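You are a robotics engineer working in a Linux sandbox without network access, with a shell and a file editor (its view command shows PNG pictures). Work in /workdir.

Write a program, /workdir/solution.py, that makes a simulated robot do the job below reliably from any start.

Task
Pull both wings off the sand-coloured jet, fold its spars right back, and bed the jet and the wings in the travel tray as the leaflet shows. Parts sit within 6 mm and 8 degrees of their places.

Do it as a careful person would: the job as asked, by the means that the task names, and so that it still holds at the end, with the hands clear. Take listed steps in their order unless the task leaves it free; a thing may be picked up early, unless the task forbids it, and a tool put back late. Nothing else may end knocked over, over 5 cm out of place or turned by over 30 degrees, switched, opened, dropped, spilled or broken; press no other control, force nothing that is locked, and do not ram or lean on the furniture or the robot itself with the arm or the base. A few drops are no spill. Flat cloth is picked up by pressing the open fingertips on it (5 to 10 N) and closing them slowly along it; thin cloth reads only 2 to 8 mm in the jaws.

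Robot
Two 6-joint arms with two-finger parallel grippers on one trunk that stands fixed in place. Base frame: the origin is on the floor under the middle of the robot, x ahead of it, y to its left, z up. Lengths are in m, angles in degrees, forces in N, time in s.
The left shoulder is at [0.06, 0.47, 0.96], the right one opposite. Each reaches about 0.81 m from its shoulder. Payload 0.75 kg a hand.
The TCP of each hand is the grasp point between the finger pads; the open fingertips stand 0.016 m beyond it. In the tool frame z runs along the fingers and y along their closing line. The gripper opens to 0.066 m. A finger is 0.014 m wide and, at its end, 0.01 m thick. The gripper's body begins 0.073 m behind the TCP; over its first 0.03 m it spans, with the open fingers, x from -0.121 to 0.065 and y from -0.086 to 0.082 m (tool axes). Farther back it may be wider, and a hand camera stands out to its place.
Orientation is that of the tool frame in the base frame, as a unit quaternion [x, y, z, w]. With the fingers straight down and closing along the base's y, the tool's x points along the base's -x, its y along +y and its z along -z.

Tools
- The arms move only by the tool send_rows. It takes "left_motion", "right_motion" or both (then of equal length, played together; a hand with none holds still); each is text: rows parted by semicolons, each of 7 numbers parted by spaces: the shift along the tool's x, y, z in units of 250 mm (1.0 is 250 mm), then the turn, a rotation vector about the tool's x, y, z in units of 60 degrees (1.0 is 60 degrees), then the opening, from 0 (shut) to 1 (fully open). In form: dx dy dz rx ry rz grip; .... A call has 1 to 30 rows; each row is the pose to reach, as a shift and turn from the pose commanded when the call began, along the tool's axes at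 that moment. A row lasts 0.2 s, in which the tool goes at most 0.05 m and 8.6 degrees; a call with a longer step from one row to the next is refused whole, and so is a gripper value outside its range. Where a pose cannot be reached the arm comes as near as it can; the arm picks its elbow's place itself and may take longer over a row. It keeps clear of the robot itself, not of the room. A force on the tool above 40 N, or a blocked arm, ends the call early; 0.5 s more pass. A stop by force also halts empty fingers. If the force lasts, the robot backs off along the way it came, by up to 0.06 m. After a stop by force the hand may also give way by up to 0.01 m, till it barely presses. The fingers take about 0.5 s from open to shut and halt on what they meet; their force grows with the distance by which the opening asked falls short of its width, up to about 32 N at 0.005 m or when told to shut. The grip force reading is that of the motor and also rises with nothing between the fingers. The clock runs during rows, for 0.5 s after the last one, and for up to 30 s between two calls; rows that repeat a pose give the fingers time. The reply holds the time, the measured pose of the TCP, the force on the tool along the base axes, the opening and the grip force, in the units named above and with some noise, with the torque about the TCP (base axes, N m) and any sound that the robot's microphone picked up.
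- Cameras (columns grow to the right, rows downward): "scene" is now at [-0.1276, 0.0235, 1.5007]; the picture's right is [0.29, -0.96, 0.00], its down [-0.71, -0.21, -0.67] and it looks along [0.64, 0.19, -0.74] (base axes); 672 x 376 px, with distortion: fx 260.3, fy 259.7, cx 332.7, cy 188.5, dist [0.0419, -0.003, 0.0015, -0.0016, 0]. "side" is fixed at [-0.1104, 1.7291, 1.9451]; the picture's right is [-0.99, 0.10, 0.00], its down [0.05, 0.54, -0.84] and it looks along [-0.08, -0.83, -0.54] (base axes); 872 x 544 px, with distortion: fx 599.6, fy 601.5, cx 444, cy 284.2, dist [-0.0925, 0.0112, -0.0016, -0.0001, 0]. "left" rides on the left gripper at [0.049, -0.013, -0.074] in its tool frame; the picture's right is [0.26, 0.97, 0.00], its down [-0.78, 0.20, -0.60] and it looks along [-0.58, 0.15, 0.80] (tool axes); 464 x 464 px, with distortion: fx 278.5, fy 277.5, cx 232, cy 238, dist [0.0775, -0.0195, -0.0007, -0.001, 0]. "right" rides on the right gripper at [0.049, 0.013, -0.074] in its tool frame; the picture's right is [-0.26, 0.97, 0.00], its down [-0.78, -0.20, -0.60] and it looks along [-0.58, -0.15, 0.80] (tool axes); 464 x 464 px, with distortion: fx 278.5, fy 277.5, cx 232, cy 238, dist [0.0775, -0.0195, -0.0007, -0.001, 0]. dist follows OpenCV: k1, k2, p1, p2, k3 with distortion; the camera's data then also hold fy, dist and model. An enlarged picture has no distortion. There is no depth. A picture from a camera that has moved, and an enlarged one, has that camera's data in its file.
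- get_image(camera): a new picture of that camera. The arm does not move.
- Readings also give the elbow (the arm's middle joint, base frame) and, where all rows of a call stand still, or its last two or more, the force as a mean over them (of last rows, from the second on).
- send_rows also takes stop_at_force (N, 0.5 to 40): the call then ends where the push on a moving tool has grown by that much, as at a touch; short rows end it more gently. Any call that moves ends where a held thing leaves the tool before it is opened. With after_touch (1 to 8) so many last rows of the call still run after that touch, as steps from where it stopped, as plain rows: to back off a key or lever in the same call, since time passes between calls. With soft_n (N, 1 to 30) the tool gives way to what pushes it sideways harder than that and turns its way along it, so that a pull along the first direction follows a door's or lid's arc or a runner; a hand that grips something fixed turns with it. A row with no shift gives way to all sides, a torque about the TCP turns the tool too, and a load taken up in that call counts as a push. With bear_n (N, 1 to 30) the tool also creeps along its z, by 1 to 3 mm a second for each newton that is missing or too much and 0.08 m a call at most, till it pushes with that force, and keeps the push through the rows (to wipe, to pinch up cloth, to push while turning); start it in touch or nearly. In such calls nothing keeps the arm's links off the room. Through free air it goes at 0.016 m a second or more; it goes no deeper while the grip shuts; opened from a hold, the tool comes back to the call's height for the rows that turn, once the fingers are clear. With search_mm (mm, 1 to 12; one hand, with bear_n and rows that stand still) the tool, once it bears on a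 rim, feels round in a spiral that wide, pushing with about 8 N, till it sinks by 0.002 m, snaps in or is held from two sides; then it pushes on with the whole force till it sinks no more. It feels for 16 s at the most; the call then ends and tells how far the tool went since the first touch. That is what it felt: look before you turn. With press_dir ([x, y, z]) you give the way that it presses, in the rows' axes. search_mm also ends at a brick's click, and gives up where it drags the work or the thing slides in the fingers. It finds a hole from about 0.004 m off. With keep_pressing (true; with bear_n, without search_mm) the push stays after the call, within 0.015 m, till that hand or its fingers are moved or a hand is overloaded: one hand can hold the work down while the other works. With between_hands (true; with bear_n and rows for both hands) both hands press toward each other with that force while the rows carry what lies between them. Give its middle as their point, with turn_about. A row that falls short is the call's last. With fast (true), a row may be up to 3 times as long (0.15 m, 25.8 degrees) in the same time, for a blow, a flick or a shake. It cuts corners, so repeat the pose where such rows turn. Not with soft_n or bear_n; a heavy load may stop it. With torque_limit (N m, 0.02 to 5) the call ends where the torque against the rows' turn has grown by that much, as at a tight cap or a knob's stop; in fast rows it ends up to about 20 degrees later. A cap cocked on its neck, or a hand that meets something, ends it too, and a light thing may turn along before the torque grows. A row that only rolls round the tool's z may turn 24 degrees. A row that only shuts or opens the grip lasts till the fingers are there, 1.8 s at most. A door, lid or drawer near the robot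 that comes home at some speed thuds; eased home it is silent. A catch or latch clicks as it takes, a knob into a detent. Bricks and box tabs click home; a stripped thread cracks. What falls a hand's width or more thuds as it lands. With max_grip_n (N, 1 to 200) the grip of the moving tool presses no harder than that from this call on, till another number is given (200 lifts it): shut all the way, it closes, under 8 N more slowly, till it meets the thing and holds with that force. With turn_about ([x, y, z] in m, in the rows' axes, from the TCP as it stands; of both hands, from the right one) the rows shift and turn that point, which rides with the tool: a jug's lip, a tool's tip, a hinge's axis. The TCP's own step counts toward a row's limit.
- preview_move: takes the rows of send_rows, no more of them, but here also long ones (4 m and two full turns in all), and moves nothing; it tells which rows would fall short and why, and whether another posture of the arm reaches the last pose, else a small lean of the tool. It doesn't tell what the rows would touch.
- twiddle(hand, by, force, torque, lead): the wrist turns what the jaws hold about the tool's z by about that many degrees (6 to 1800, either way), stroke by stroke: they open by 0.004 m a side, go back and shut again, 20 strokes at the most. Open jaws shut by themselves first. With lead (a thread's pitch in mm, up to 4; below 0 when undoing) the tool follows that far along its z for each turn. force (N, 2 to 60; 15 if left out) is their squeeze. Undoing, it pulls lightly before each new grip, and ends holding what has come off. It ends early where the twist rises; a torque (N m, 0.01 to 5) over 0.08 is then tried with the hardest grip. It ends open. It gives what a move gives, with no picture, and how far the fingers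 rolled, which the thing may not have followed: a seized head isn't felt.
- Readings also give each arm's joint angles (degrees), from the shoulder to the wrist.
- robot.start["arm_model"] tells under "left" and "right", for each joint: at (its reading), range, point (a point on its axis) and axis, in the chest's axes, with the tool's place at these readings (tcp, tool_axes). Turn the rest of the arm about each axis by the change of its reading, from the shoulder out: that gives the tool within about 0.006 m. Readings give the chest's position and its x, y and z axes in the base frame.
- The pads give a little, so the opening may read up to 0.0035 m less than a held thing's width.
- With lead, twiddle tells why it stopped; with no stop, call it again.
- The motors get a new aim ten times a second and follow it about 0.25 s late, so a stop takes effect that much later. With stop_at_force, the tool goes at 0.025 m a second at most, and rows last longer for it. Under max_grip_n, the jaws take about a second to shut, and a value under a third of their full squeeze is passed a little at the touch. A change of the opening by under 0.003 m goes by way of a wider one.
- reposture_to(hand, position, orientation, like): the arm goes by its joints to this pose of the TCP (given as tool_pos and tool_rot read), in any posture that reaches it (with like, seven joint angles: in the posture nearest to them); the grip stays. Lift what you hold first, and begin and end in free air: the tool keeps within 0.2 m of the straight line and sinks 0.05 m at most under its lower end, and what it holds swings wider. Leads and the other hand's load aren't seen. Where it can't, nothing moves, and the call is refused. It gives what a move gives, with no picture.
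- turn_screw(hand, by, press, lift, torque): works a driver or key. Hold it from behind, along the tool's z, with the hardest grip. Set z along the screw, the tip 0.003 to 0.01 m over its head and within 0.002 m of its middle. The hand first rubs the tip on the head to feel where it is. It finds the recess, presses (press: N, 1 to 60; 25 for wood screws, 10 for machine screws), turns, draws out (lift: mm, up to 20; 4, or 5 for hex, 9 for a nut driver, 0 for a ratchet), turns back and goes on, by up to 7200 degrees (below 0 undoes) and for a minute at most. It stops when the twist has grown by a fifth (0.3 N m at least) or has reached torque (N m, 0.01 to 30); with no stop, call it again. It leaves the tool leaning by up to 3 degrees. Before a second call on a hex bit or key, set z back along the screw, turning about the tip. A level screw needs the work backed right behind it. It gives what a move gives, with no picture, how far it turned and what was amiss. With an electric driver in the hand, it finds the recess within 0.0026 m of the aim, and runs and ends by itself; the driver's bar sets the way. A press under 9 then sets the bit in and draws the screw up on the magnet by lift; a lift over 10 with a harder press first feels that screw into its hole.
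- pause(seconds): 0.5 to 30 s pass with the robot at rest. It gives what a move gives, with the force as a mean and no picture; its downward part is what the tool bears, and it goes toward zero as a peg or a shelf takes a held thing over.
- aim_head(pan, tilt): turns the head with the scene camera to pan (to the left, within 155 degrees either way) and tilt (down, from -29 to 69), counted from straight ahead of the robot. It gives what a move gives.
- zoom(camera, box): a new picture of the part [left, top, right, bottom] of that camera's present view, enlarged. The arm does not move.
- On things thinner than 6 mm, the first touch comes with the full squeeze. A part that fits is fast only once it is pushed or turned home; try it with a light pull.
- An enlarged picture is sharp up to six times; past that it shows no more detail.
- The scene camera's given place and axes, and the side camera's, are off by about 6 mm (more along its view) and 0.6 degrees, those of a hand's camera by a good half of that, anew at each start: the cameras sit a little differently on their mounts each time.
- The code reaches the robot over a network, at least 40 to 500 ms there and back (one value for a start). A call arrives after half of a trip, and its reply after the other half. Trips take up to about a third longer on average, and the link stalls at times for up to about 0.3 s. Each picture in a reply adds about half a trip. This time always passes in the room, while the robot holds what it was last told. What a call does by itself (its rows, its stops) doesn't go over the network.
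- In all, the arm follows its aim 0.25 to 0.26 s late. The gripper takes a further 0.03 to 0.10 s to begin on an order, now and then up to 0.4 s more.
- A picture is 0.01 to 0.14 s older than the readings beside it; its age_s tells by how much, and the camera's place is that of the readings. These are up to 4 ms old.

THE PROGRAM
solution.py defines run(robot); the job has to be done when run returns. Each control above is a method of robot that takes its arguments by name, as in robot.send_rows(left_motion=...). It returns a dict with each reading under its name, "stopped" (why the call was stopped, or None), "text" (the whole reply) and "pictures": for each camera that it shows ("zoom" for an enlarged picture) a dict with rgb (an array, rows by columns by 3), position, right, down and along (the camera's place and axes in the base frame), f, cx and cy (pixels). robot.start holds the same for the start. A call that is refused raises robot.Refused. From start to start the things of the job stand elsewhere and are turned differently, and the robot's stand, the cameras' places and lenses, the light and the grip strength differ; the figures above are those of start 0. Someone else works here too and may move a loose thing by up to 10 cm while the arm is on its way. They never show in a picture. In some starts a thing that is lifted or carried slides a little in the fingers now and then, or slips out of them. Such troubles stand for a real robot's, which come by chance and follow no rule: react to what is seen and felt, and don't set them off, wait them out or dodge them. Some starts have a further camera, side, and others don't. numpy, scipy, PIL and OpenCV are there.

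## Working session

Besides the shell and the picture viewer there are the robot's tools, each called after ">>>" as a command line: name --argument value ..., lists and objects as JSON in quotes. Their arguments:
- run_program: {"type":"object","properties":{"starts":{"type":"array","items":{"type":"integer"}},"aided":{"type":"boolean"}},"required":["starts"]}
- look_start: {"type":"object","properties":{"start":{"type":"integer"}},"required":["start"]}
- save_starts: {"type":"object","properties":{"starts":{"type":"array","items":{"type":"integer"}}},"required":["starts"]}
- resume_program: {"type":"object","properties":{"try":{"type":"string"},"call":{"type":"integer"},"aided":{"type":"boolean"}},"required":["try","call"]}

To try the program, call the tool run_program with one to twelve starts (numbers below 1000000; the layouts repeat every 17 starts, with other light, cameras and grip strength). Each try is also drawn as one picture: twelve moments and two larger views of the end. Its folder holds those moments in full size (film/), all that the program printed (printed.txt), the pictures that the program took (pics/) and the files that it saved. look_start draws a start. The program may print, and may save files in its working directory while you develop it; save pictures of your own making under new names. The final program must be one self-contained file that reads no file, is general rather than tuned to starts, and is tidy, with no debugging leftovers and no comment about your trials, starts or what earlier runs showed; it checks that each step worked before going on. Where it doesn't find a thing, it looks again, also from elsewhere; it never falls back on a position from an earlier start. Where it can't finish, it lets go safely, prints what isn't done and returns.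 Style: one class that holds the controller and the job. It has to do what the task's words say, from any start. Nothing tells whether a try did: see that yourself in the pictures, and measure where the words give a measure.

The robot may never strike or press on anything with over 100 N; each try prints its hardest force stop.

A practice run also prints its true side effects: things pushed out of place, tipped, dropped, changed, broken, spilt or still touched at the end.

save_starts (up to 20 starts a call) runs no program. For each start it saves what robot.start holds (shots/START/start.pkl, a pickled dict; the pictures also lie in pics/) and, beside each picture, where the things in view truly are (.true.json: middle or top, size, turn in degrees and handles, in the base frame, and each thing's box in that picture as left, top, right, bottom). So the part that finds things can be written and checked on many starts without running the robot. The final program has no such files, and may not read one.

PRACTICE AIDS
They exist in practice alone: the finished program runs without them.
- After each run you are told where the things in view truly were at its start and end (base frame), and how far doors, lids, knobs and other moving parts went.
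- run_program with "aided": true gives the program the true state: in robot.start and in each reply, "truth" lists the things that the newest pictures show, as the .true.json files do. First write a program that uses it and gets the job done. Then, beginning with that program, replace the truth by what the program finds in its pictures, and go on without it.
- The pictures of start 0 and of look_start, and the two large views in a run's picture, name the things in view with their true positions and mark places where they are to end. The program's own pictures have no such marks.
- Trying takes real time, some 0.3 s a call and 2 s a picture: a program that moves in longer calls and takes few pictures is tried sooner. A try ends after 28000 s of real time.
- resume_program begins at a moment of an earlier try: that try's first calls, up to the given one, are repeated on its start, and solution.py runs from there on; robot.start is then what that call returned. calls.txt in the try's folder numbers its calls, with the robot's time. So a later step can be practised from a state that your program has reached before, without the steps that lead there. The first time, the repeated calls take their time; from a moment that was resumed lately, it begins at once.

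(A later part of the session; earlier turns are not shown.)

```bash
cd /workdir && cut -c1-200 runs/026_start0/res.txt | grep -v " view " | head -190
```

```text
[  0     0s] START_UP
[ 11     9s]   CALIBRATE right .
[ 24    73s]   CALIBRATE left .
[ 34   114s] SURVEY .
[ 44   153s]     = tray [ -19.9 -214.8   -0. ] h-0.0 t0.1 | err [0.1 0.2 0.5] dh-0.0 tt0
[ 44   153s]     = jet [ 46.  230.   -0.2] h-11.6 t0.0 | err [-0.1  0.  -0.2] dh0.4 tt0
[ 44   153s]     = port wing [-111.1  167.5    2.8] h-7.0 t0.1 | err [-0.1  0.5 -0.2] dh-0.0 tt0 level1 sc0.89 w5.00
[ 44   153s]     = starboard wing [130.1 170.1  45.8] h-0.1 t2.7 | err [0.1 0.1 1.8] dh-0.1 tt3 level0 sc0.74 w3.70
[ 44   153s]     = spars {-1: np.float64(0.0), 1: np.float64(-0.5)} [0.0, 0.0] ['the port spar is not folded', 'the starboard spar is not folded', 'the jet is not in its bed', 'the port wing is not in
[ 44   153s] TAKE_OFF starboard wing
[ 44   153s]   !! NoWay no way was found to move the starboard wing
[ 44   153s] BRING_JET_NEARER starboard wing
[ 44   153s]   plan jet left (0, -1, 0, 1) -> [-40. 300.   0.] h-75 t0 0.2s
[ 44   153s]   PICK left jet (0, -1, 0, 1)
[ 46   167s]     follow 0.95 n81 step[ 0.2 -0.1  0.2 -0.  -0.3  0. ] jet [ 46.1 229.9   0. ] h-11.6 t0.3 | err [-0.1 -0.1  0. ] dh0.4 tt0
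[ 47   170s]     settle [-18.   91.9  96.4] x1 miss [-1.2  0.2 -0.5  0.3  0.3 -0.2] F[ 1.1 -1.7 -0.7]
[ 48   170s]     follow 0.94 n65 step[ 0.1 -0.5  0.1 -0.2  0.1 -0.1] jet [ 46.2 229.4   0.1] h-11.7 t0.4 | err [-0.  -0.4  0.1] dh0.3 tt0
[ 50   175s]     settle [-15.1  91.3  74.3] x2 miss [-0.1  1.1 -0.7  0.2  0.1  0.1] F[ 0.5  0.6 -0.5]
[ 53   181s]     settle [-13.5  90.9  62.4] x3 miss [ 0.6 -0.2  0.7  0.1 -0.1  0. ] F[-1.6  1.4 -0.3]
[ 54   183s]     jaws 0.0 -> 2.0 gf 32.2 tool [-12.7  89.8  63.3] F[ 1.9 -1.8 -0.6]
[ 54   183s]   SET_JET_DOWN left .
[ 54   183s]     LIFT left 20
[ 56   185s]       follow 0.89 n27 step[-0.6  0.3 13.9  0.7  0.6  0.8] jet [ 45.5 229.7  14. ] h-10.9 t0.6 | err [-0.1 -0.6 -3. ] dh0.1 tt2
[ 58   188s]     follow 0.91 n27 step[ 0.3 -1.2  2.3 -0.4 -0.  -0.7] jet [ 45.9 228.5  16.3] h-11.6 t0.4 | err [ 0.2 -0.5 -2.7] dh-0.6 tt2
[ 60   193s]     follow 0.89 n26 step[-29.7  50.6  -0.4  -0.3   0.3 -34. ] jet [ 16.2 279.1  16. ] h-45.6 t0.6 | err [-0.3  1.1 -4. ] dh0.4 tt1
[ 62   197s]     follow 0.70 n27 step[-59.   19.6   3.7  -0.1  -0.7 -29.4] jet [-42.8 298.7  19.7] h-75.0 t0.2 | err [-1.9  0.7 -5.3] dh-0.0 tt1
[ 63   201s]     settle [-191.9  291.6   69.4] x1 miss [-0.8  0.4 -0.2  0.   0.2  0.3] F[-1.7  0.6 -3.4]
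[ 64   203s]     RELEASE left 60
[ 65   204s]       jaws 22.3 -> 22.3 gf 0.0 tool [-191.2  291.6   65.6] F[-1.9  0.5 -1.2]
[ 67   209s] SURVEY .
[ 79   254s]     = tray [ -19.9 -214.8   -0. ] h-0.0 t0.1 | err [0.1 0.2 0.5] dh-0.0 tt0
[ 79   254s]     = jet [-38.7 299.7  -0.3] h-75.2 t0.2 | err [-1.8  0.8 -0.3] dh-0.2 tt0
[ 79   254s]     = port wing [-111.2  167.6    2.7] h-7.1 t0.1 | err [-0.2  0.6 -0.3] dh-0.1 tt0 level1 sc0.76 w5.89
[ 79   254s]     = starboard wing [-53.4 198.6  46.1] h-63.5 t3.7 | err [-1.4  0.6  1.1] dh0.5 tt3 level0 sc0.68 w2.82
[ 79   254s]     = spars {-1: np.float64(0.0), 1: np.float64(-0.5)} [0.0, 0.1] ['the port spar is not folded', 'the starboard spar is not folded', 'the jet is not in its bed', 'the port wing is not in
[ 79   254s] TAKE_OFF starboard wing
[ 79   254s]   plan starboard wing left (1, -8, 10, 1) -> [-27.4 100.   46.1] h-64 t4 0.3s
[ 79   254s]   PICK left starboard wing (1, -8, 10, 1)
[ 81   270s]     follow 0.69 n84 step[ 0.2  0.2  0.4 -0.1  0.4 -0. ] starboard wing [-53.2 198.8  46.5] h-63.6 t3.3 | err [-1.2  0.8  1.5] dh0.4 tt3
[ 82   274s]     settle [-67.3 210.   92.8] x1 miss [ 0.6 -0.1  0.2  0.1  0.2  0.1] F[-0.2  0.2  0.2]
[ 83   274s]     follow 0.70 n84 step[-0.1  0.3 -0.1 -0.1  1.4 -0. ] starboard wing [-53.3 199.1  46.3] h-63.6 t2.1 | err [-1.3  1.1  1.3] dh0.4 tt3
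[ 84   277s]     settle [-64.8 207.3  70.3] x1 miss [-0.  -0.3  0.5 -0.  -0.2 -0. ] F[-1.   0.2 -0.6]
[ 86   281s]     settle [-64.  205.6  58.4] x2 miss [-0.7  0.5  0.2  0.2  0.1 -0.4] F[-1.4  1.3 -0.3]
[ 87   283s]     jaws 0.0 -> 43.9 gf 17.5 tool [-65.  205.5  58.6] F[-1.5  0.2  3.5]
[ 88   283s]   follow 0.69 n80 step[ 0.1  1.1  0.  -0.5  0.8  0.3] starboard wing [-53.2 200.3  46.4] h-63.3 t1.3 | err [-1.2  1.3  1.4] dh-0.3 tt2
[ 90   291s]   follow 0.60 n82 step[ 27.7 -98.7  -3.7   0.3   1.2  -1.2] starboard wing [-25.5 101.6  42.6] h-64.5 t1.6 | err [ 2.5 -6.4 -2.4] dh-0.5 tt2
[ 90   291s]   LIFT left 25
[ 92   295s]     follow 0.55 n74 step[-1.3  2.4 19.4 -6.2 -1.7  1.1] starboard wing [-26.9 104.   62. ] h-63.3 t4.8 | err [ 2.1 -9.  -3. ] dh0.7 tt7
[ 92   295s]   LAY_ASIDE starboard wing
[ 92   295s]     plan starboard wing left (1, -8, 10, 1) -> [ 80.  380.    2.5] h-60 t0 0.7s
[ 92   295s]     SET_WING_DOWN left .
   STOPPED 93 send_rows stopped in row 1 (left hand): the held thing left the tool; the commanded pose is now the measured one
[ 93   298s]       HALT left ['stopped in row 1 (left hand): the held thing left the tool; the commanded pose is now the measured one'] [ 0.1 -0.2  0.8]
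[ 93   298s]       !! Trouble the left arm halted: stopped in row 1 (left hand): the held thing left the tool; the commanded pose is now the measured one
[ 93   298s] RECOVER
[ 93   298s]   RELEASE left
[ 94   300s]     jaws 20.1 -> 19.7 gf 0.1 tool [-39.1 107.1  84.1] F[ 2.1 -1.4  0.6]
[ 96   304s] SURVEY .
[113   372s]     = tray [ -19.9 -214.9    0. ] h-0.1 t0.1 | err [0.1 0.1 0.5] dh-0.1 tt0
[113   372s]     = jet [-18.3 232.7  -0.3] h-83.1 t0.1 | err [-1.3  0.8 -0.3] dh-0.1 tt0
[113   372s]     = port wing [-105.5  161.2    2.9] h-58.4 t0.2 | err [-0.5  0.2 -0.1] dh-0.4 tt0 level1 sc0.74 w5.75
[113   372s]     = starboard wing [-44.9 135.8  45.9] h-69.1 t3.6 | err [-0.9  0.8  0.9] dh-0.1 tt3 level0 sc0.66 w4.13
[113   372s]     = spars {-1: np.float64(-0.5), 1: np.float64(-0.5)} [0.0, 0.1] ['the port spar is not folded', 'the starboard spar is not folded', 'the jet is not in its bed', 'the port wing is not i
[113   372s] TAKE_OFF starboard wing
[113   372s]   plan starboard wing left (1, 5, 25, -1) -> [-28.   31.2  45.9] h-69 t4 0.7s
[113   372s]   PICK left starboard wing (1, 5, 25, -1)
[117   404s]     follow 0.65 n74 step[-0.1  0.2  0.6  0.5  0.5  0. ] starboard wing [-45.1 136.   46.5] h-69.1 t3.4 | err [-1.1  1.   1.5] dh-0.1 tt3
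[118   408s]     settle [-57.7 147.7  90.2] x1 miss [ 1.   0.2 -0.1 -0.   0.1 -0.1] F[ 2.2 -1.3 -0.7]
[119   408s]     follow 0.64 n72 step[-0.   0.2 -0.3 -0.2  0.6 -0.1] starboard wing [-45.1 136.2  46.1] h-69.2 t2.8 | err [-1.1  1.2  1.1] dh-0.2 tt3
[121   414s]     settle [-54.9 139.1  68.9] x2 miss [ 0.2 -0.9 -0.2 -0.1 -0.3 -0.2] F[-1.2 -0.3 -0.9]
[125   422s]     settle [-53.7 134.4  57.9] x4 miss [-0.7  1.4 -1.   0.2  0.1  0.1] F[-1.1  0.7 -0.9]
[126   424s]     jaws 0.0 -> 42.6 gf 17.9 tool [-54.3 135.   57.5] F[-1.1  1.6  0.2]
[127   424s]   follow 0.61 n59 step[-1.4  0.4 -0.3 -0.5  0.6  0.3] starboard wing [-46.4 136.6  45.8] h-69.0 t2.0 | err [-1.4  0.6  0.8] dh0.0 tt3
[129   431s]   follow 0.56 n71 step[  20.4 -104.1   -4.7    1.3   -3.7    1.1] starboard wing [-26.   32.5  41.1] h-67.8 t5.9 | err [-0.  -3.5 -3.9] dh0.2 tt7
[129   431s]   LIFT left 25
   STOPPED 130 send_rows stopped in row 5 (left hand): the held thing left the tool; the commanded pose is now the measured one
[130   434s]     HALT left ['stopped in row 5 (left hand): the held thing left the tool; the commanded pose is now the measured one'] [ 1.7 -1.  -0.2]
[130   434s]     !! Trouble the left arm halted: stopped in row 5 (left hand): the held thing left the tool; the commanded pose is now the measured one
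[130   434s] RECOVER
[130   434s]   RELEASE left
[131   436s]     jaws 29.1 -> 29.1 gf 0.1 tool [-34.1  31.1  74.8] F[ 1.5 -0.7 -0.2]
[133   440s] SURVEY .
[152   518s]     = tray [ -20.  -214.9    0. ] h-0.1 t0.1 | err [0.  0.1 0.5] dh-0.1 tt0
[152   518s]     = jet [-14.7 130.7  -0.1] h-77.5 t0.1 | err [-1.8  0.7 -0.1] dh0.5 tt0
[152   518s]     = starboard wing [-30.7  33.2  46.1] h-61.4 t3.5 | err [-0.7  0.2  1.1] dh0.6 tt3 level0 sc0.63 w4.06
[152   518s]     = port wing [-105.2  156.8    2.7] h-81.3 t0.0 | err [-1.2  0.8 -0.3] dh-0.3 tt0 level1 sc0.77 w3.03
[152   518s]     = spars {-1: np.float64(0.0), 1: np.float64(-0.5)} [0.0, 0.0] ['the port spar is not folded', 'the starboard spar is not folded', 'the jet is not in its bed', 'the port wing is not in
[152   518s] TAKE_OFF starboard wing
[152   518s]   plan starboard wing right (1, 5, -30, 1) -> [  0.2 -68.2  46.1] h-61 t4 1.0s
[155   539s]   PICK right starboard wing (1, 5, -30, 1)
[158   548s]     follow 0.61 n78 step[ 0.2 -0.6  0.   0.7  0.4  0. ] starboard wing [-30.5  32.6  46.2] h-61.3 t3.7 | err [-0.5 -0.4  1.2] dh0.7 tt3
[160   553s]     settle [-30.8  -2.8  86.7] x2 miss [-9.   9.1  1.  -0.1 -0.3  1.4] F[ 0.1  0.4 -0.8]
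[161   553s]     follow 0.64 n82 step[ 0.1 -0.  -0.2  0.2  0.4 -0. ] starboard wing [-30.5  32.5  46. ] h-61.4 t3.6 | err [-0.5 -0.5  1. ] dh0.6 tt3
[165   563s]     settle [-33.1   9.1  67. ] x4 miss [-2.8  2.4 -1.6 -0.2 -0.2  0.2] F[-2.2 -1.1 -0.4]
[169   571s]     settle [-34.5  15.3  56.9] x4 miss [-2.1  3.2  2.2  0.2 -0.1  0.6] F[ 4.6  4.3 -0.6]
[170   573s]     jaws 0.0 -> 34.7 gf 18.0 tool [-35.2  16.7  58.5] F[2.9 1.9 1.3]
[171   573s]   follow 0.63 n63 step[-6.7 14.8  0.  -0.6  0.   5.5] starboard wing [-37.2  47.4  46.1] h-55.9 t3.1 | err [-0.2 -0.6  1.1] dh0.1 tt3
   STOPPED 172 send_rows stopped in row 24 (right hand): the held thing left the tool; the commanded pose is now the measured one
[172   580s]   HALT right ['stopped in row 24 (right hand): the held thing left the tool; the commanded pose is now the measured one'] [-1.9 -1.6  1.8]
[172   580s]   !! Trouble the right arm halted: stopped in row 24 (right hand): the held thing left the tool; the commanded pose is now the measured one
[172   580s] RECOVER
[172   580s]   RELEASE right
[173   582s]     jaws 29.9 -> 30.0 gf 0.0 tool [ -6.5 -80.9  63.1] F[-1.2 -1.2 -0.2]
[175   586s] SURVEY .
[196   671s]     = tray [ -19.9 -215.     0. ] h-0.1 t0.1 | err [0.1 0.  0.5] dh-0.1 tt0
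[196   671s]     = jet [-12.3  72.2  -0.1] h-70.4 t0.3 | err [-1.4  0.5 -0.1] dh-0.4 tt0
[196   671s]     = port wing [-113.2  113.3    2.9] h-93.5 t0.1 | err [-1.2  0.3 -0.1] dh0.5 tt0 level1 sc0.77 w3.61
[196   671s]     = starboard wing [-16.3 -26.1  46.2] h-55.2 t3.7 | err [-0.3 -0.1  0.2] dh-0.2 tt3 level0 sc0.64 w3.04
[196   671s]     = spars {-1: np.float64(0.0), 1: np.float64(-0.5)} [0.0, -0.0] ['the port spar is not folded', 'the starboard spar is not folded', 'the jet is not in its bed', 'the port wing is not i
[196   671s] TAKE_OFF starboard wing
[196   671s]   plan starboard wing right (1, 5, -15, 1) -> [  25.3 -123.6   46.2] h-55 t4 0.2s
[199   700s]   PICK right starboard wing (1, 5, -15, 1)
[202   708s]     follow 0.67 n83 step[-0.2  0.   0.8  0.3  1.4  0.3] starboard wing [-16.5 -26.1  47. ] h-55.0 t2.8 | err [-0.5 -0.1  1. ] dh0.0 tt3
[203   711s]     settle [-17.7 -49.5  92.2] x1 miss [-1.1 -0.3 -2.5 -0.3  0.5  0. ] F[-4.3 -2.6 -1.9]
[204   711s]     follow 0.73 n89 step[ 0.1  0.2 -0.6 -0.5  0.7 -0.1] starboard wing [-16.4 -25.9  46.4] h-55.1 t2.0 | err [-0.4  0.1  0.4] dh-0.1 tt3
[206   716s]     settle [-18.9 -42.9  69.7] x2 miss [-0.7  0.2 -1.2 -0.   0.   0.1] F[5.  3.3 0.5]
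[210   725s]     settle [-20.  -39.6  58.2] x4 miss [ 1.8  1.2  3.9  0.2 -0.4  0. ] F[-1.6 -2.1  0.7]
[211   727s]     jaws 0.0 -> 16.9 gf 18.1 tool [-16.4 -41.1  60. ] F[-3.1 -3.5  0.6]
[211   727s]     !! Trouble the fingers missed the starboard wing
[211   727s] RECOVER
[211   727s]   RELEASE right
[212   729s]     jaws 23.9 -> 23.8 gf 0.7 tool [-16.6 -41.1  60.2] F[ 1.3 -0.5  1. ]
[214   733s] SURVEY .
[226   781s]     = tray [ -19.9 -215.     0. ] h-0.1 t0.2 | err [0.1 0.  0.5] dh-0.1 tt0
[226   781s]     = jet [-14.8  85.7  -0.3] h-65.3 t0.1 | err [-0.8 -0.1 -0.3] dh-0.3 tt0
[226   781s]     = port wing [-112.6  113.4    2.4] h-93.2 t0.2 | err [-0.6  0.4 -0.6] dh0.8 tt0 level1 sc0.80 w1.23
[226   781s]     = starboard wing [ -9.8 -12.1  45.8] h-49.0 t3.5 | err [ 0.2 -0.1 -0.2] dh0.0 tt3 level0 sc0.61 w2.98
[226   781s]     = spars {-1: np.float64(0.0), 1: np.float64(-0.5)} [0.0, -0.0] ['the port spar is not folded', 'the starboard spar is not folded', 'the jet is not in its bed', 'the port wing is not i
[226   781s] BRING_JET_NEARER starboard wing
[226   781s]   plan jet left (0, -1, 20, 1) -> [-60. 260.   0.] h-75 t0 1.0s
[228   802s]   PICK left jet (0, -1, 20, 1)
[231   812s]     follow 0.93 n63 step[ 0.4 -0.2 -0.1  0.3 -0.1 -0.1] jet [-14.5  85.6  -0.4] h-65.4 t0.2 | err [-0.5 -0.6 -0.4] dh-0.4 tt0
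[232   815s]     settle [-173.8   50.    93.8] x1 miss [-0.6 -0.6 -0.3  0.1  0.1 -0.2] F[ 0.6  0.  -0.4]
[233   815s]     follow 0.90 n49 step[-0.4 -0.1  0.1 -0.2  0.2 -0. ] jet [-14.9  85.4  -0.3] h-65.4 t0.1 | err [-0.8 -0.5 -0.3] dh-0.4 tt0
[237   824s]     settle [-165.7   51.    73.1] x4 miss [ 0.3  0.   0.1 -0.3 -0.2  0.3] F[ 0.5 -1.2  0.2]
[241   832s]     settle [-161.4   51.4   61.9] x4 miss [ 1.1 -0.8  1.8 -0.2 -0.1  0. ] F[ 0.9 -0.2  0.3]
[242   833s]     jaws 0.0 -> 2.1 gf 32.0 tool [-160.    50.    65.6] F[-0.5  2.2  4. ]
[242   833s]   SET_JET_DOWN left .
[242   833s]     LIFT left 20
[244   836s]       follow 0.87 n30 step[-3.1 -1.4 15.3 -0.8  1.4  1.2] jet [-18.   84.1  15. ] h-64.2 t1.7 | err [-1.7 -0.2 -4.1] dh-0.2 tt1
[246   838s]     follow 0.87 n30 step[ 0.6  2.1  1.1  1.2 -0.9 -1. ] jet [-17.4  86.1  16.1] h-65.2 t0.7 | err [-1.9 -0.1 -2.9] dh-0.2 tt2
[248   844s]     follow 0.85 n32 step[-37.7 149.6   1.4  -0.3   0.1  -8.2] jet [-55.1 235.7  17.5] h-73.3 t0.6 | err [-2.5  0.6 -3.5] dh-0.3 tt2
[250   847s]     follow 0.86 n33 step[-5.7 24.2  1.9  0.2 -0.1 -1.3] jet [-60.8 260.   19.4] h-74.6 t0.6 | err [-2.4  0.7 -3.6] dh0.4 tt2
[253   854s]     settle [-210.   251.1   64.5] x3 miss [-0.5  0.  -1.2  0.   0.  -0. ] F[ 0.5 -1.2 -2.9]
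[254   856s]     RELEASE left 60
[255   858s]       jaws 22.1 -> 21.8 gf 0.4 tool [-210.2  251.    61. ] F[-0.3  0.6 -0.5]
[257   862s] SURVEY .
[269   904s]     = tray [ -19.7 -215.3    0. ] h-0.1 t0.2 | err [ 0.3 -0.3  0.5] dh-0.1 tt0
[269   904s]     = jet [-56.7 259.1  -0.3] h-75.0 t0.1 | err [-1.8  1.1 -0.3] dh0.0 tt0
[269   904s]     = port wing [-113.   112.9    2.9] h-93.7 t0.2 | err [-1.  -0.1 -0.1] dh0.3 tt0 level1 sc0.83 w6.64
[269   904s]     = starboard wing [-66.5 164.4  46. ] h-54.5 t4.2 | err [-0.5  0.4  1. ] dh0.5 tt3 level0 sc0.65 w2.60
[269   904s]     = spars {-1: np.float64(-0.5), 1: np.float64(0.0)} [0.0, -0.0] ['the port spar is not folded', 'the starboard spar is not folded', 'the jet is not in its bed', 'the port wing is not i
[269   904s] BRING_JET_NEARER starboard wing
[269   904s]   plan jet left (0, 1, 20, 1) -> [-60. 260.   0.] h-90 t0 0.2s
[269   904s]   PICK left jet (0, 1, 20, 1)
[271   918s]     follow 0.92 n68 step[-0.6 -0.1 -0.3  0.2 -0.2  0.2] jet [-57.3 259.   -0.6] h-74.8 t0.4 | err [-2.6  0.8 -0.6] dh0.2 tt0
[272   921s]     settle [-202.7  183.7   92.9] x1 miss [-0.7  0.4  0.3  0.3  0.1 -0.1] F[-0.2  1.9 -0.4]
[273   921s]     follow 0.88 n37 step[-0.1 -0.   0.1 -0.   0.2 -0. ] jet [-57.4 259.   -0.5] h-74.8 t0.2 | err [-2.5  0.8 -0.5] dh0.2 tt0
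[276   928s]     settle [-195.6  188.7   72.1] x3 miss [ 0.1 -1.  -0.3 -0.3 -0.1  0.1] F[-0.1 -2.  -0.5]
[277   930s]     settle [-192.   191.2   60.9] x1 miss [-0.4 -0.9  0.1  0.1 -0.2 -0.1] F[ 0.3 -0.6 -0.7]
[278   932s]     jaws 0.0 -> 1.9 gf 32.2 tool [-192.3  190.4   61.1] F[0.4 0.2 0.4]
[278   932s]   SET_JET_DOWN left .
[278   932s]     LIFT left 20
[280   934s]       follow 0.72 n25 step[-3.  -2.1 15.3  0.3 -1.3  0.2] jet [-60.4 256.9  14.9] h-74.6 t1.5 | err [-1.6  0.5 -5.2] dh0.4 tt5
[282   937s]     follow 0.74 n26 step[ 0.1  2.   3.4 -0.5  1.8 -0.1] jet [-60.3 258.9  18.3] h-74.7 t0.4 | err [-2.   0.9 -4.7] dh0.3 tt2
[284   940s]     follow 0.77 n28 step[ -1.9   0.9   0.8  -0.   -0.1 -15.4] jet [-62.2 259.8  19.1] h-90.1 t0.3 | err [-1.9  0.8 -3.9] dh-0.1 tt2
[286   945s]     settle [-204.8  229.3   69.9] x2 miss [-0.4  0.7 -0.4 -0.1  0.   0.2] F[ 0.1  1.3 -2.3]
[287   947s]     RELEASE left 60
[288   949s]       jaws 21.9 -> 21.9 gf 0.1 tool [-203.4  227.7   66. ] F[ 0.3 -0.8 -0.9]
[290   954s] SURVEY .
[302   995s]     = tray [ -19.7 -215.2    0. ] h-0.1 t0.2 | err [ 0.3 -0.2  0.5] dh-0.1 tt0
[302   995s]     = jet [-56.5 258.3  -0.3] h-89.5 t0.2 | err [-1.6  1.4 -0.3] dh0.5 tt0
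[302   995s]     = port wing [-113.1  112.9    2.8] h-93.7 t0.1 | err [-1.1 -0.1 -0.2] dh0.3 tt0 level1 sc0.75 w6.05
[302   995s]     = starboard wing [-226.2   10.4    1.9] h-75.6 t10.0 | err [-137.2 -157.6  -43.1] dh-5.6 tt3 level0 sc0.01 w0.47
[302   995s]     = spars {-1: np.float64(-0.5), 1: np.float64(0.0)} [0.2, -0.0] ['the port spar is not folded', 'the starboard spar is not folded', 'the jet is not in its bed', 'the port wing is not i
[302   995s] FOLD -1
[304  1009s]   follow 0.93 n168 step[ 0.2 -0.6  0.3  0.  -0.1  0.1] jet [-56.3 257.7  -0.1] h-89.4 t0.3 | err [-1.5  0.8 -0.1] dh0.6 tt0
[305  1012s]   jaws 0.0 -> 0.0 gf 24.3 tool [-76.9 365.  125.4] F[ 2.  -0.3 -0.2]
[306  1015s]   settle [-77.7 363.1  73.7] x1 miss [-0.1 -0.4  0.2  0.1 -0.1 -0.2] F[ 0.4 -0.1 -0.1]
[307  1017s]   settle [-77.7 363.1  55.7] x1 miss [ 0.6  0.3  0.9 -0.   0.   0. ] F[ 0.6 -0.3 -0.4]
[309  1026s] SURVEY .
[320  1065s]     = tray [ -19.7 -215.2    0. ] h-0.1 t0.2 | err [ 0.3 -0.2  0.5] dh-0.1 tt0
[320  1065s]     = jet [-57.5 258.4  -0.3] h-87.8 t0.1 | err [-1.6  1.5 -0.3] dh0.2 tt0
[320  1065s]     = port wing [-113.1  112.9    2.8] h-93.7 t0.1 | err [-1.1 -0.1 -0.2] dh0.3 tt0 level1 sc0.74 w5.94
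[320  1065s]     = starboard wing [-227.9    0.3   -7.5] h-82.4 t0.0 | err [-140.9 -167.7  -52.5] dh-15.4 tt3 level1 sc0.02 w0.30
[320  1065s]     = spars {-1: np.float64(48.0), 1: np.float64(0.0)} [48.0, -0.0] ['the starboard spar is not folded', 'the jet is not in its bed', 'the port wing is not in its bed', 'the starboard win
[320  1065s] FOLD 1
[322  1077s]   follow 0.96 n27 step[-0.   0.3  0.  -0.  -0.  -0.2] jet [-57.5 258.7  -0.3] h-88.0 t0.2 | err [-1.6  1.8 -0.3] dh-0.0 tt0
[323  1079s]   jaws 0.0 -> 0.0 gf 25.3 tool [-73.7 154.3 125.4] F[ 0.6 -0.8  0.3]
[324  1082s]   settle [-74.8 152.4  73.8] x1 miss [-0.4  1.3 -0.5  0.2  0.2  0. ] F[-0.8  1.4  0. ]
```

```bash
cd /workdir && cat dev/showlog.py; grep -n "view " runs/026_start0/res.txt | sed -n 1,30p | cut -c1-100; cat runs/026_start0/printed.txt | head -30
```

```text
import pickle,sys,cv2,numpy as np
def grid(ims,cols,out,scale=1,labels=None):
    ims=[cv2.resize(i,None,fx=scale,fy=scale,interpolation=cv2.INTER_CUBIC if scale>1 else cv2.INTER_AREA) if scale!=1 else i.copy() for i in ims]
    H=max(i.shape[0] for i in ims); W=max(i.shape[1] for i in ims)
    rows=(len(ims)+cols-1)//cols
    M=np.zeros((rows*H,cols*W,3),np.uint8)
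    for k,i in enumerate(ims):
        if labels: cv2.putText(i,str(labels[k]),(4,14),0,0.5,(255,0,0),1)
        M[k//cols*H:k//cols*H+i.shape[0],k%cols*W:k%cols*W+i.shape[1]]=i
    cv2.imwrite(out,M[...,::-1])
if __name__=='__main__':
    L=pickle.load(open(sys.argv[1],'rb'))
    idx=eval(sys.argv[5])
    grid([L[i]['rgb'] for i in idx],int(sys.argv[3]),sys.argv[2],float(sys.argv[4]),[f"{i} {L[i]['tag']}" for i in idx])
3:[ 15    32s]     view 5 right ok 0.92 n318 [ 2.5 -6.2 -2.5 -0.1  0.1  0. ]
4:[ 19    52s]     view 6 right ok 0.97 n211 [ 1.   3.9  3.1  0.8 -1.3  0. ]
5:[ 22    67s]     view 7 right ok 0.85 n279 [-2.5 -1.7 -0.7  0.  -0.1  0. ]
7:[ 27    80s]     view 8 left ok 0.81 n328 [-1.6  0.3 -6.7 -0.   0.  -0. ]
8:[ 31   100s]     view 9 left ok 0.70 n218 [ 0.6  4.9  0.3 -0.  -0.1 -0.1]
9:[ 34   114s]     view 10 left ok 0.75 n190 [-2.5  1.1 -0.6 -0.   0.  -0. ]
11:[ 40   135s]   view 13 left ok 0.68 n258 [ 1.8  0.4  0.1  0.  -0.   0.1]
12:[ 44   153s]   view 14 left ok 0.81 n158 [ 0.8 -0.4  0.9 -0.2 -0.1 -0. ]
23:[ 46   167s]     view 15 left ok 0.92 n165 [ 0.1 -0.   0.6  0.2  0.   0.2]
26:[ 48   170s]     view 16 left ok 0.92 n116 [-0.1  0.  -0.4  0.   0.   0.1]
33:[ 56   185s]       view 17 left UNSURE 0.85 n19 [-0.   0.3 -0.2  0.1  0.  -0. ]
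35:[ 58   188s]     view 18 left UNSURE 0.82 n20 [ 0.2  0.2 -0.1  0.  -0.  -0. ]
37:[ 60   193s]     view 19 left UNSURE 0.79 n12 [ 0.  -0.1 -0.4 -0.  -0.  -0. ]
39:[ 62   197s]     view 20 left UNSURE 1.00 n2 [ 1.3 -0.4  0.5 -0.1 -0.3 -0.1]
45:[ 75   237s]   view 23 left ok 0.83 n395 [ 0.5  0.4  1.2  0.  -0.1 -0. ]
46:[ 79   254s]   view 24 left ok 0.81 n472 [-0.1 -1.   0.2 -0.1 -0.  -0.1]
55:[ 81   270s]     view 25 left ok 0.82 n497 [-0.3  0.6 -0.4  0.1 -0.   0.1]
58:[ 83   274s]     view 26 left ok 0.83 n393 [-0.3  0.1 -0.2  0.   0.   0.1]
63:[ 88   283s]   view 27 left ok 0.89 n214 [-0.4  0.1 -0.3  0.   0.1  0.1]
65:[ 90   291s]   view 28 left ok 0.81 n155 [-0.4  0.2 -0.2  0.1  0.1  0.1]
68:[ 92   295s]     view 29 left ok 0.83 n181 [ 0.2 -0.2  0.2 -0.  -0.1  0. ]
80:[103   328s]   view 32 left ok 0.76 n133 [-0.3 -0.9  0.2 -0.2  0.1  0. ]
81:[107   344s]   view 33 left ok 0.75 n222 [-0.6 -0.7  0.3 -0.1  0.  -0.1]
82:[110   358s]   view 34 left ok 0.79 n304 [-0.  -0.2  0.5 -0.1  0.   0. ]
83:[113   372s]   view 35 left ok 0.79 n390 [-0.3 -1.   0.4 -0.   0.  -0.2]
92:[117   404s]     view 36 left ok 0.90 n249 [-0.4 -0.8  0.5 -0.2  0.   0. ]
95:[119   408s]     view 37 left ok 0.88 n133 [ 0.  -0.3 -0.1 -0.  -0.1 -0. ]
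100:[127   424s]   view 38 left ok 0.90 n76 [-0.  -0.3 -0.  -0.  -0.   0. ]
102:[129   431s]   view 39 left ok 0.47 n33 [ 0.4 -0.9 -0.5 -0.1 -0.2 -0.1]
112:[140   467s]   view 42 left ok 0.78 n265 [ 0.3 -0.5  0.4 -0.1 -0.   0. ]
  44 take_off NoWay no way was found to move the starboard wing
  93 set_wing_down Trouble the left arm halted: stopped in row 1 (left hand): the held thing left the tool; the commanded pose is now the measured one
Trying again: the left arm halted: stopped in row 1 (left hand): the held thing left the tool; the commanded pose is now the measured one.
  130 lift Trouble the left arm halted: stopped in row 5 (left hand): the held thing left the tool; the commanded pose is now the measured one
Trying again: the left arm halted: stopped in row 5 (left hand): the held thing left the tool; the commanded pose is now the measured one.
  172 take_off Trouble the right arm halted: stopped in row 24 (right hand): the held thing left the tool; the commanded pose is now the measured one
Trying again: the right arm halted: stopped in row 24 (right hand): the held thing left the tool; the commanded pose is now the measured one.
  211 pick Trouble the fingers missed the starboard wing
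Trying again: the fingers missed the starboard wing.
  481 lay_aside NoWay no way was found to move the starboard wing
Trying again: no way was found to move the starboard wing.
Not done: the starboard spar is not folded; the jet is not in its bed; the port wing is not in its bed; the starboard wing is not in its bed.
calls 505 wall 1815 cpu 343
```

```bash
cd /workdir && python3 dev/showlog.py runs/026_start0/log.pkl v/a.png 3 1 "[13,14,23,24,25,26,27,28,29]"
```

```text
(no output)
```

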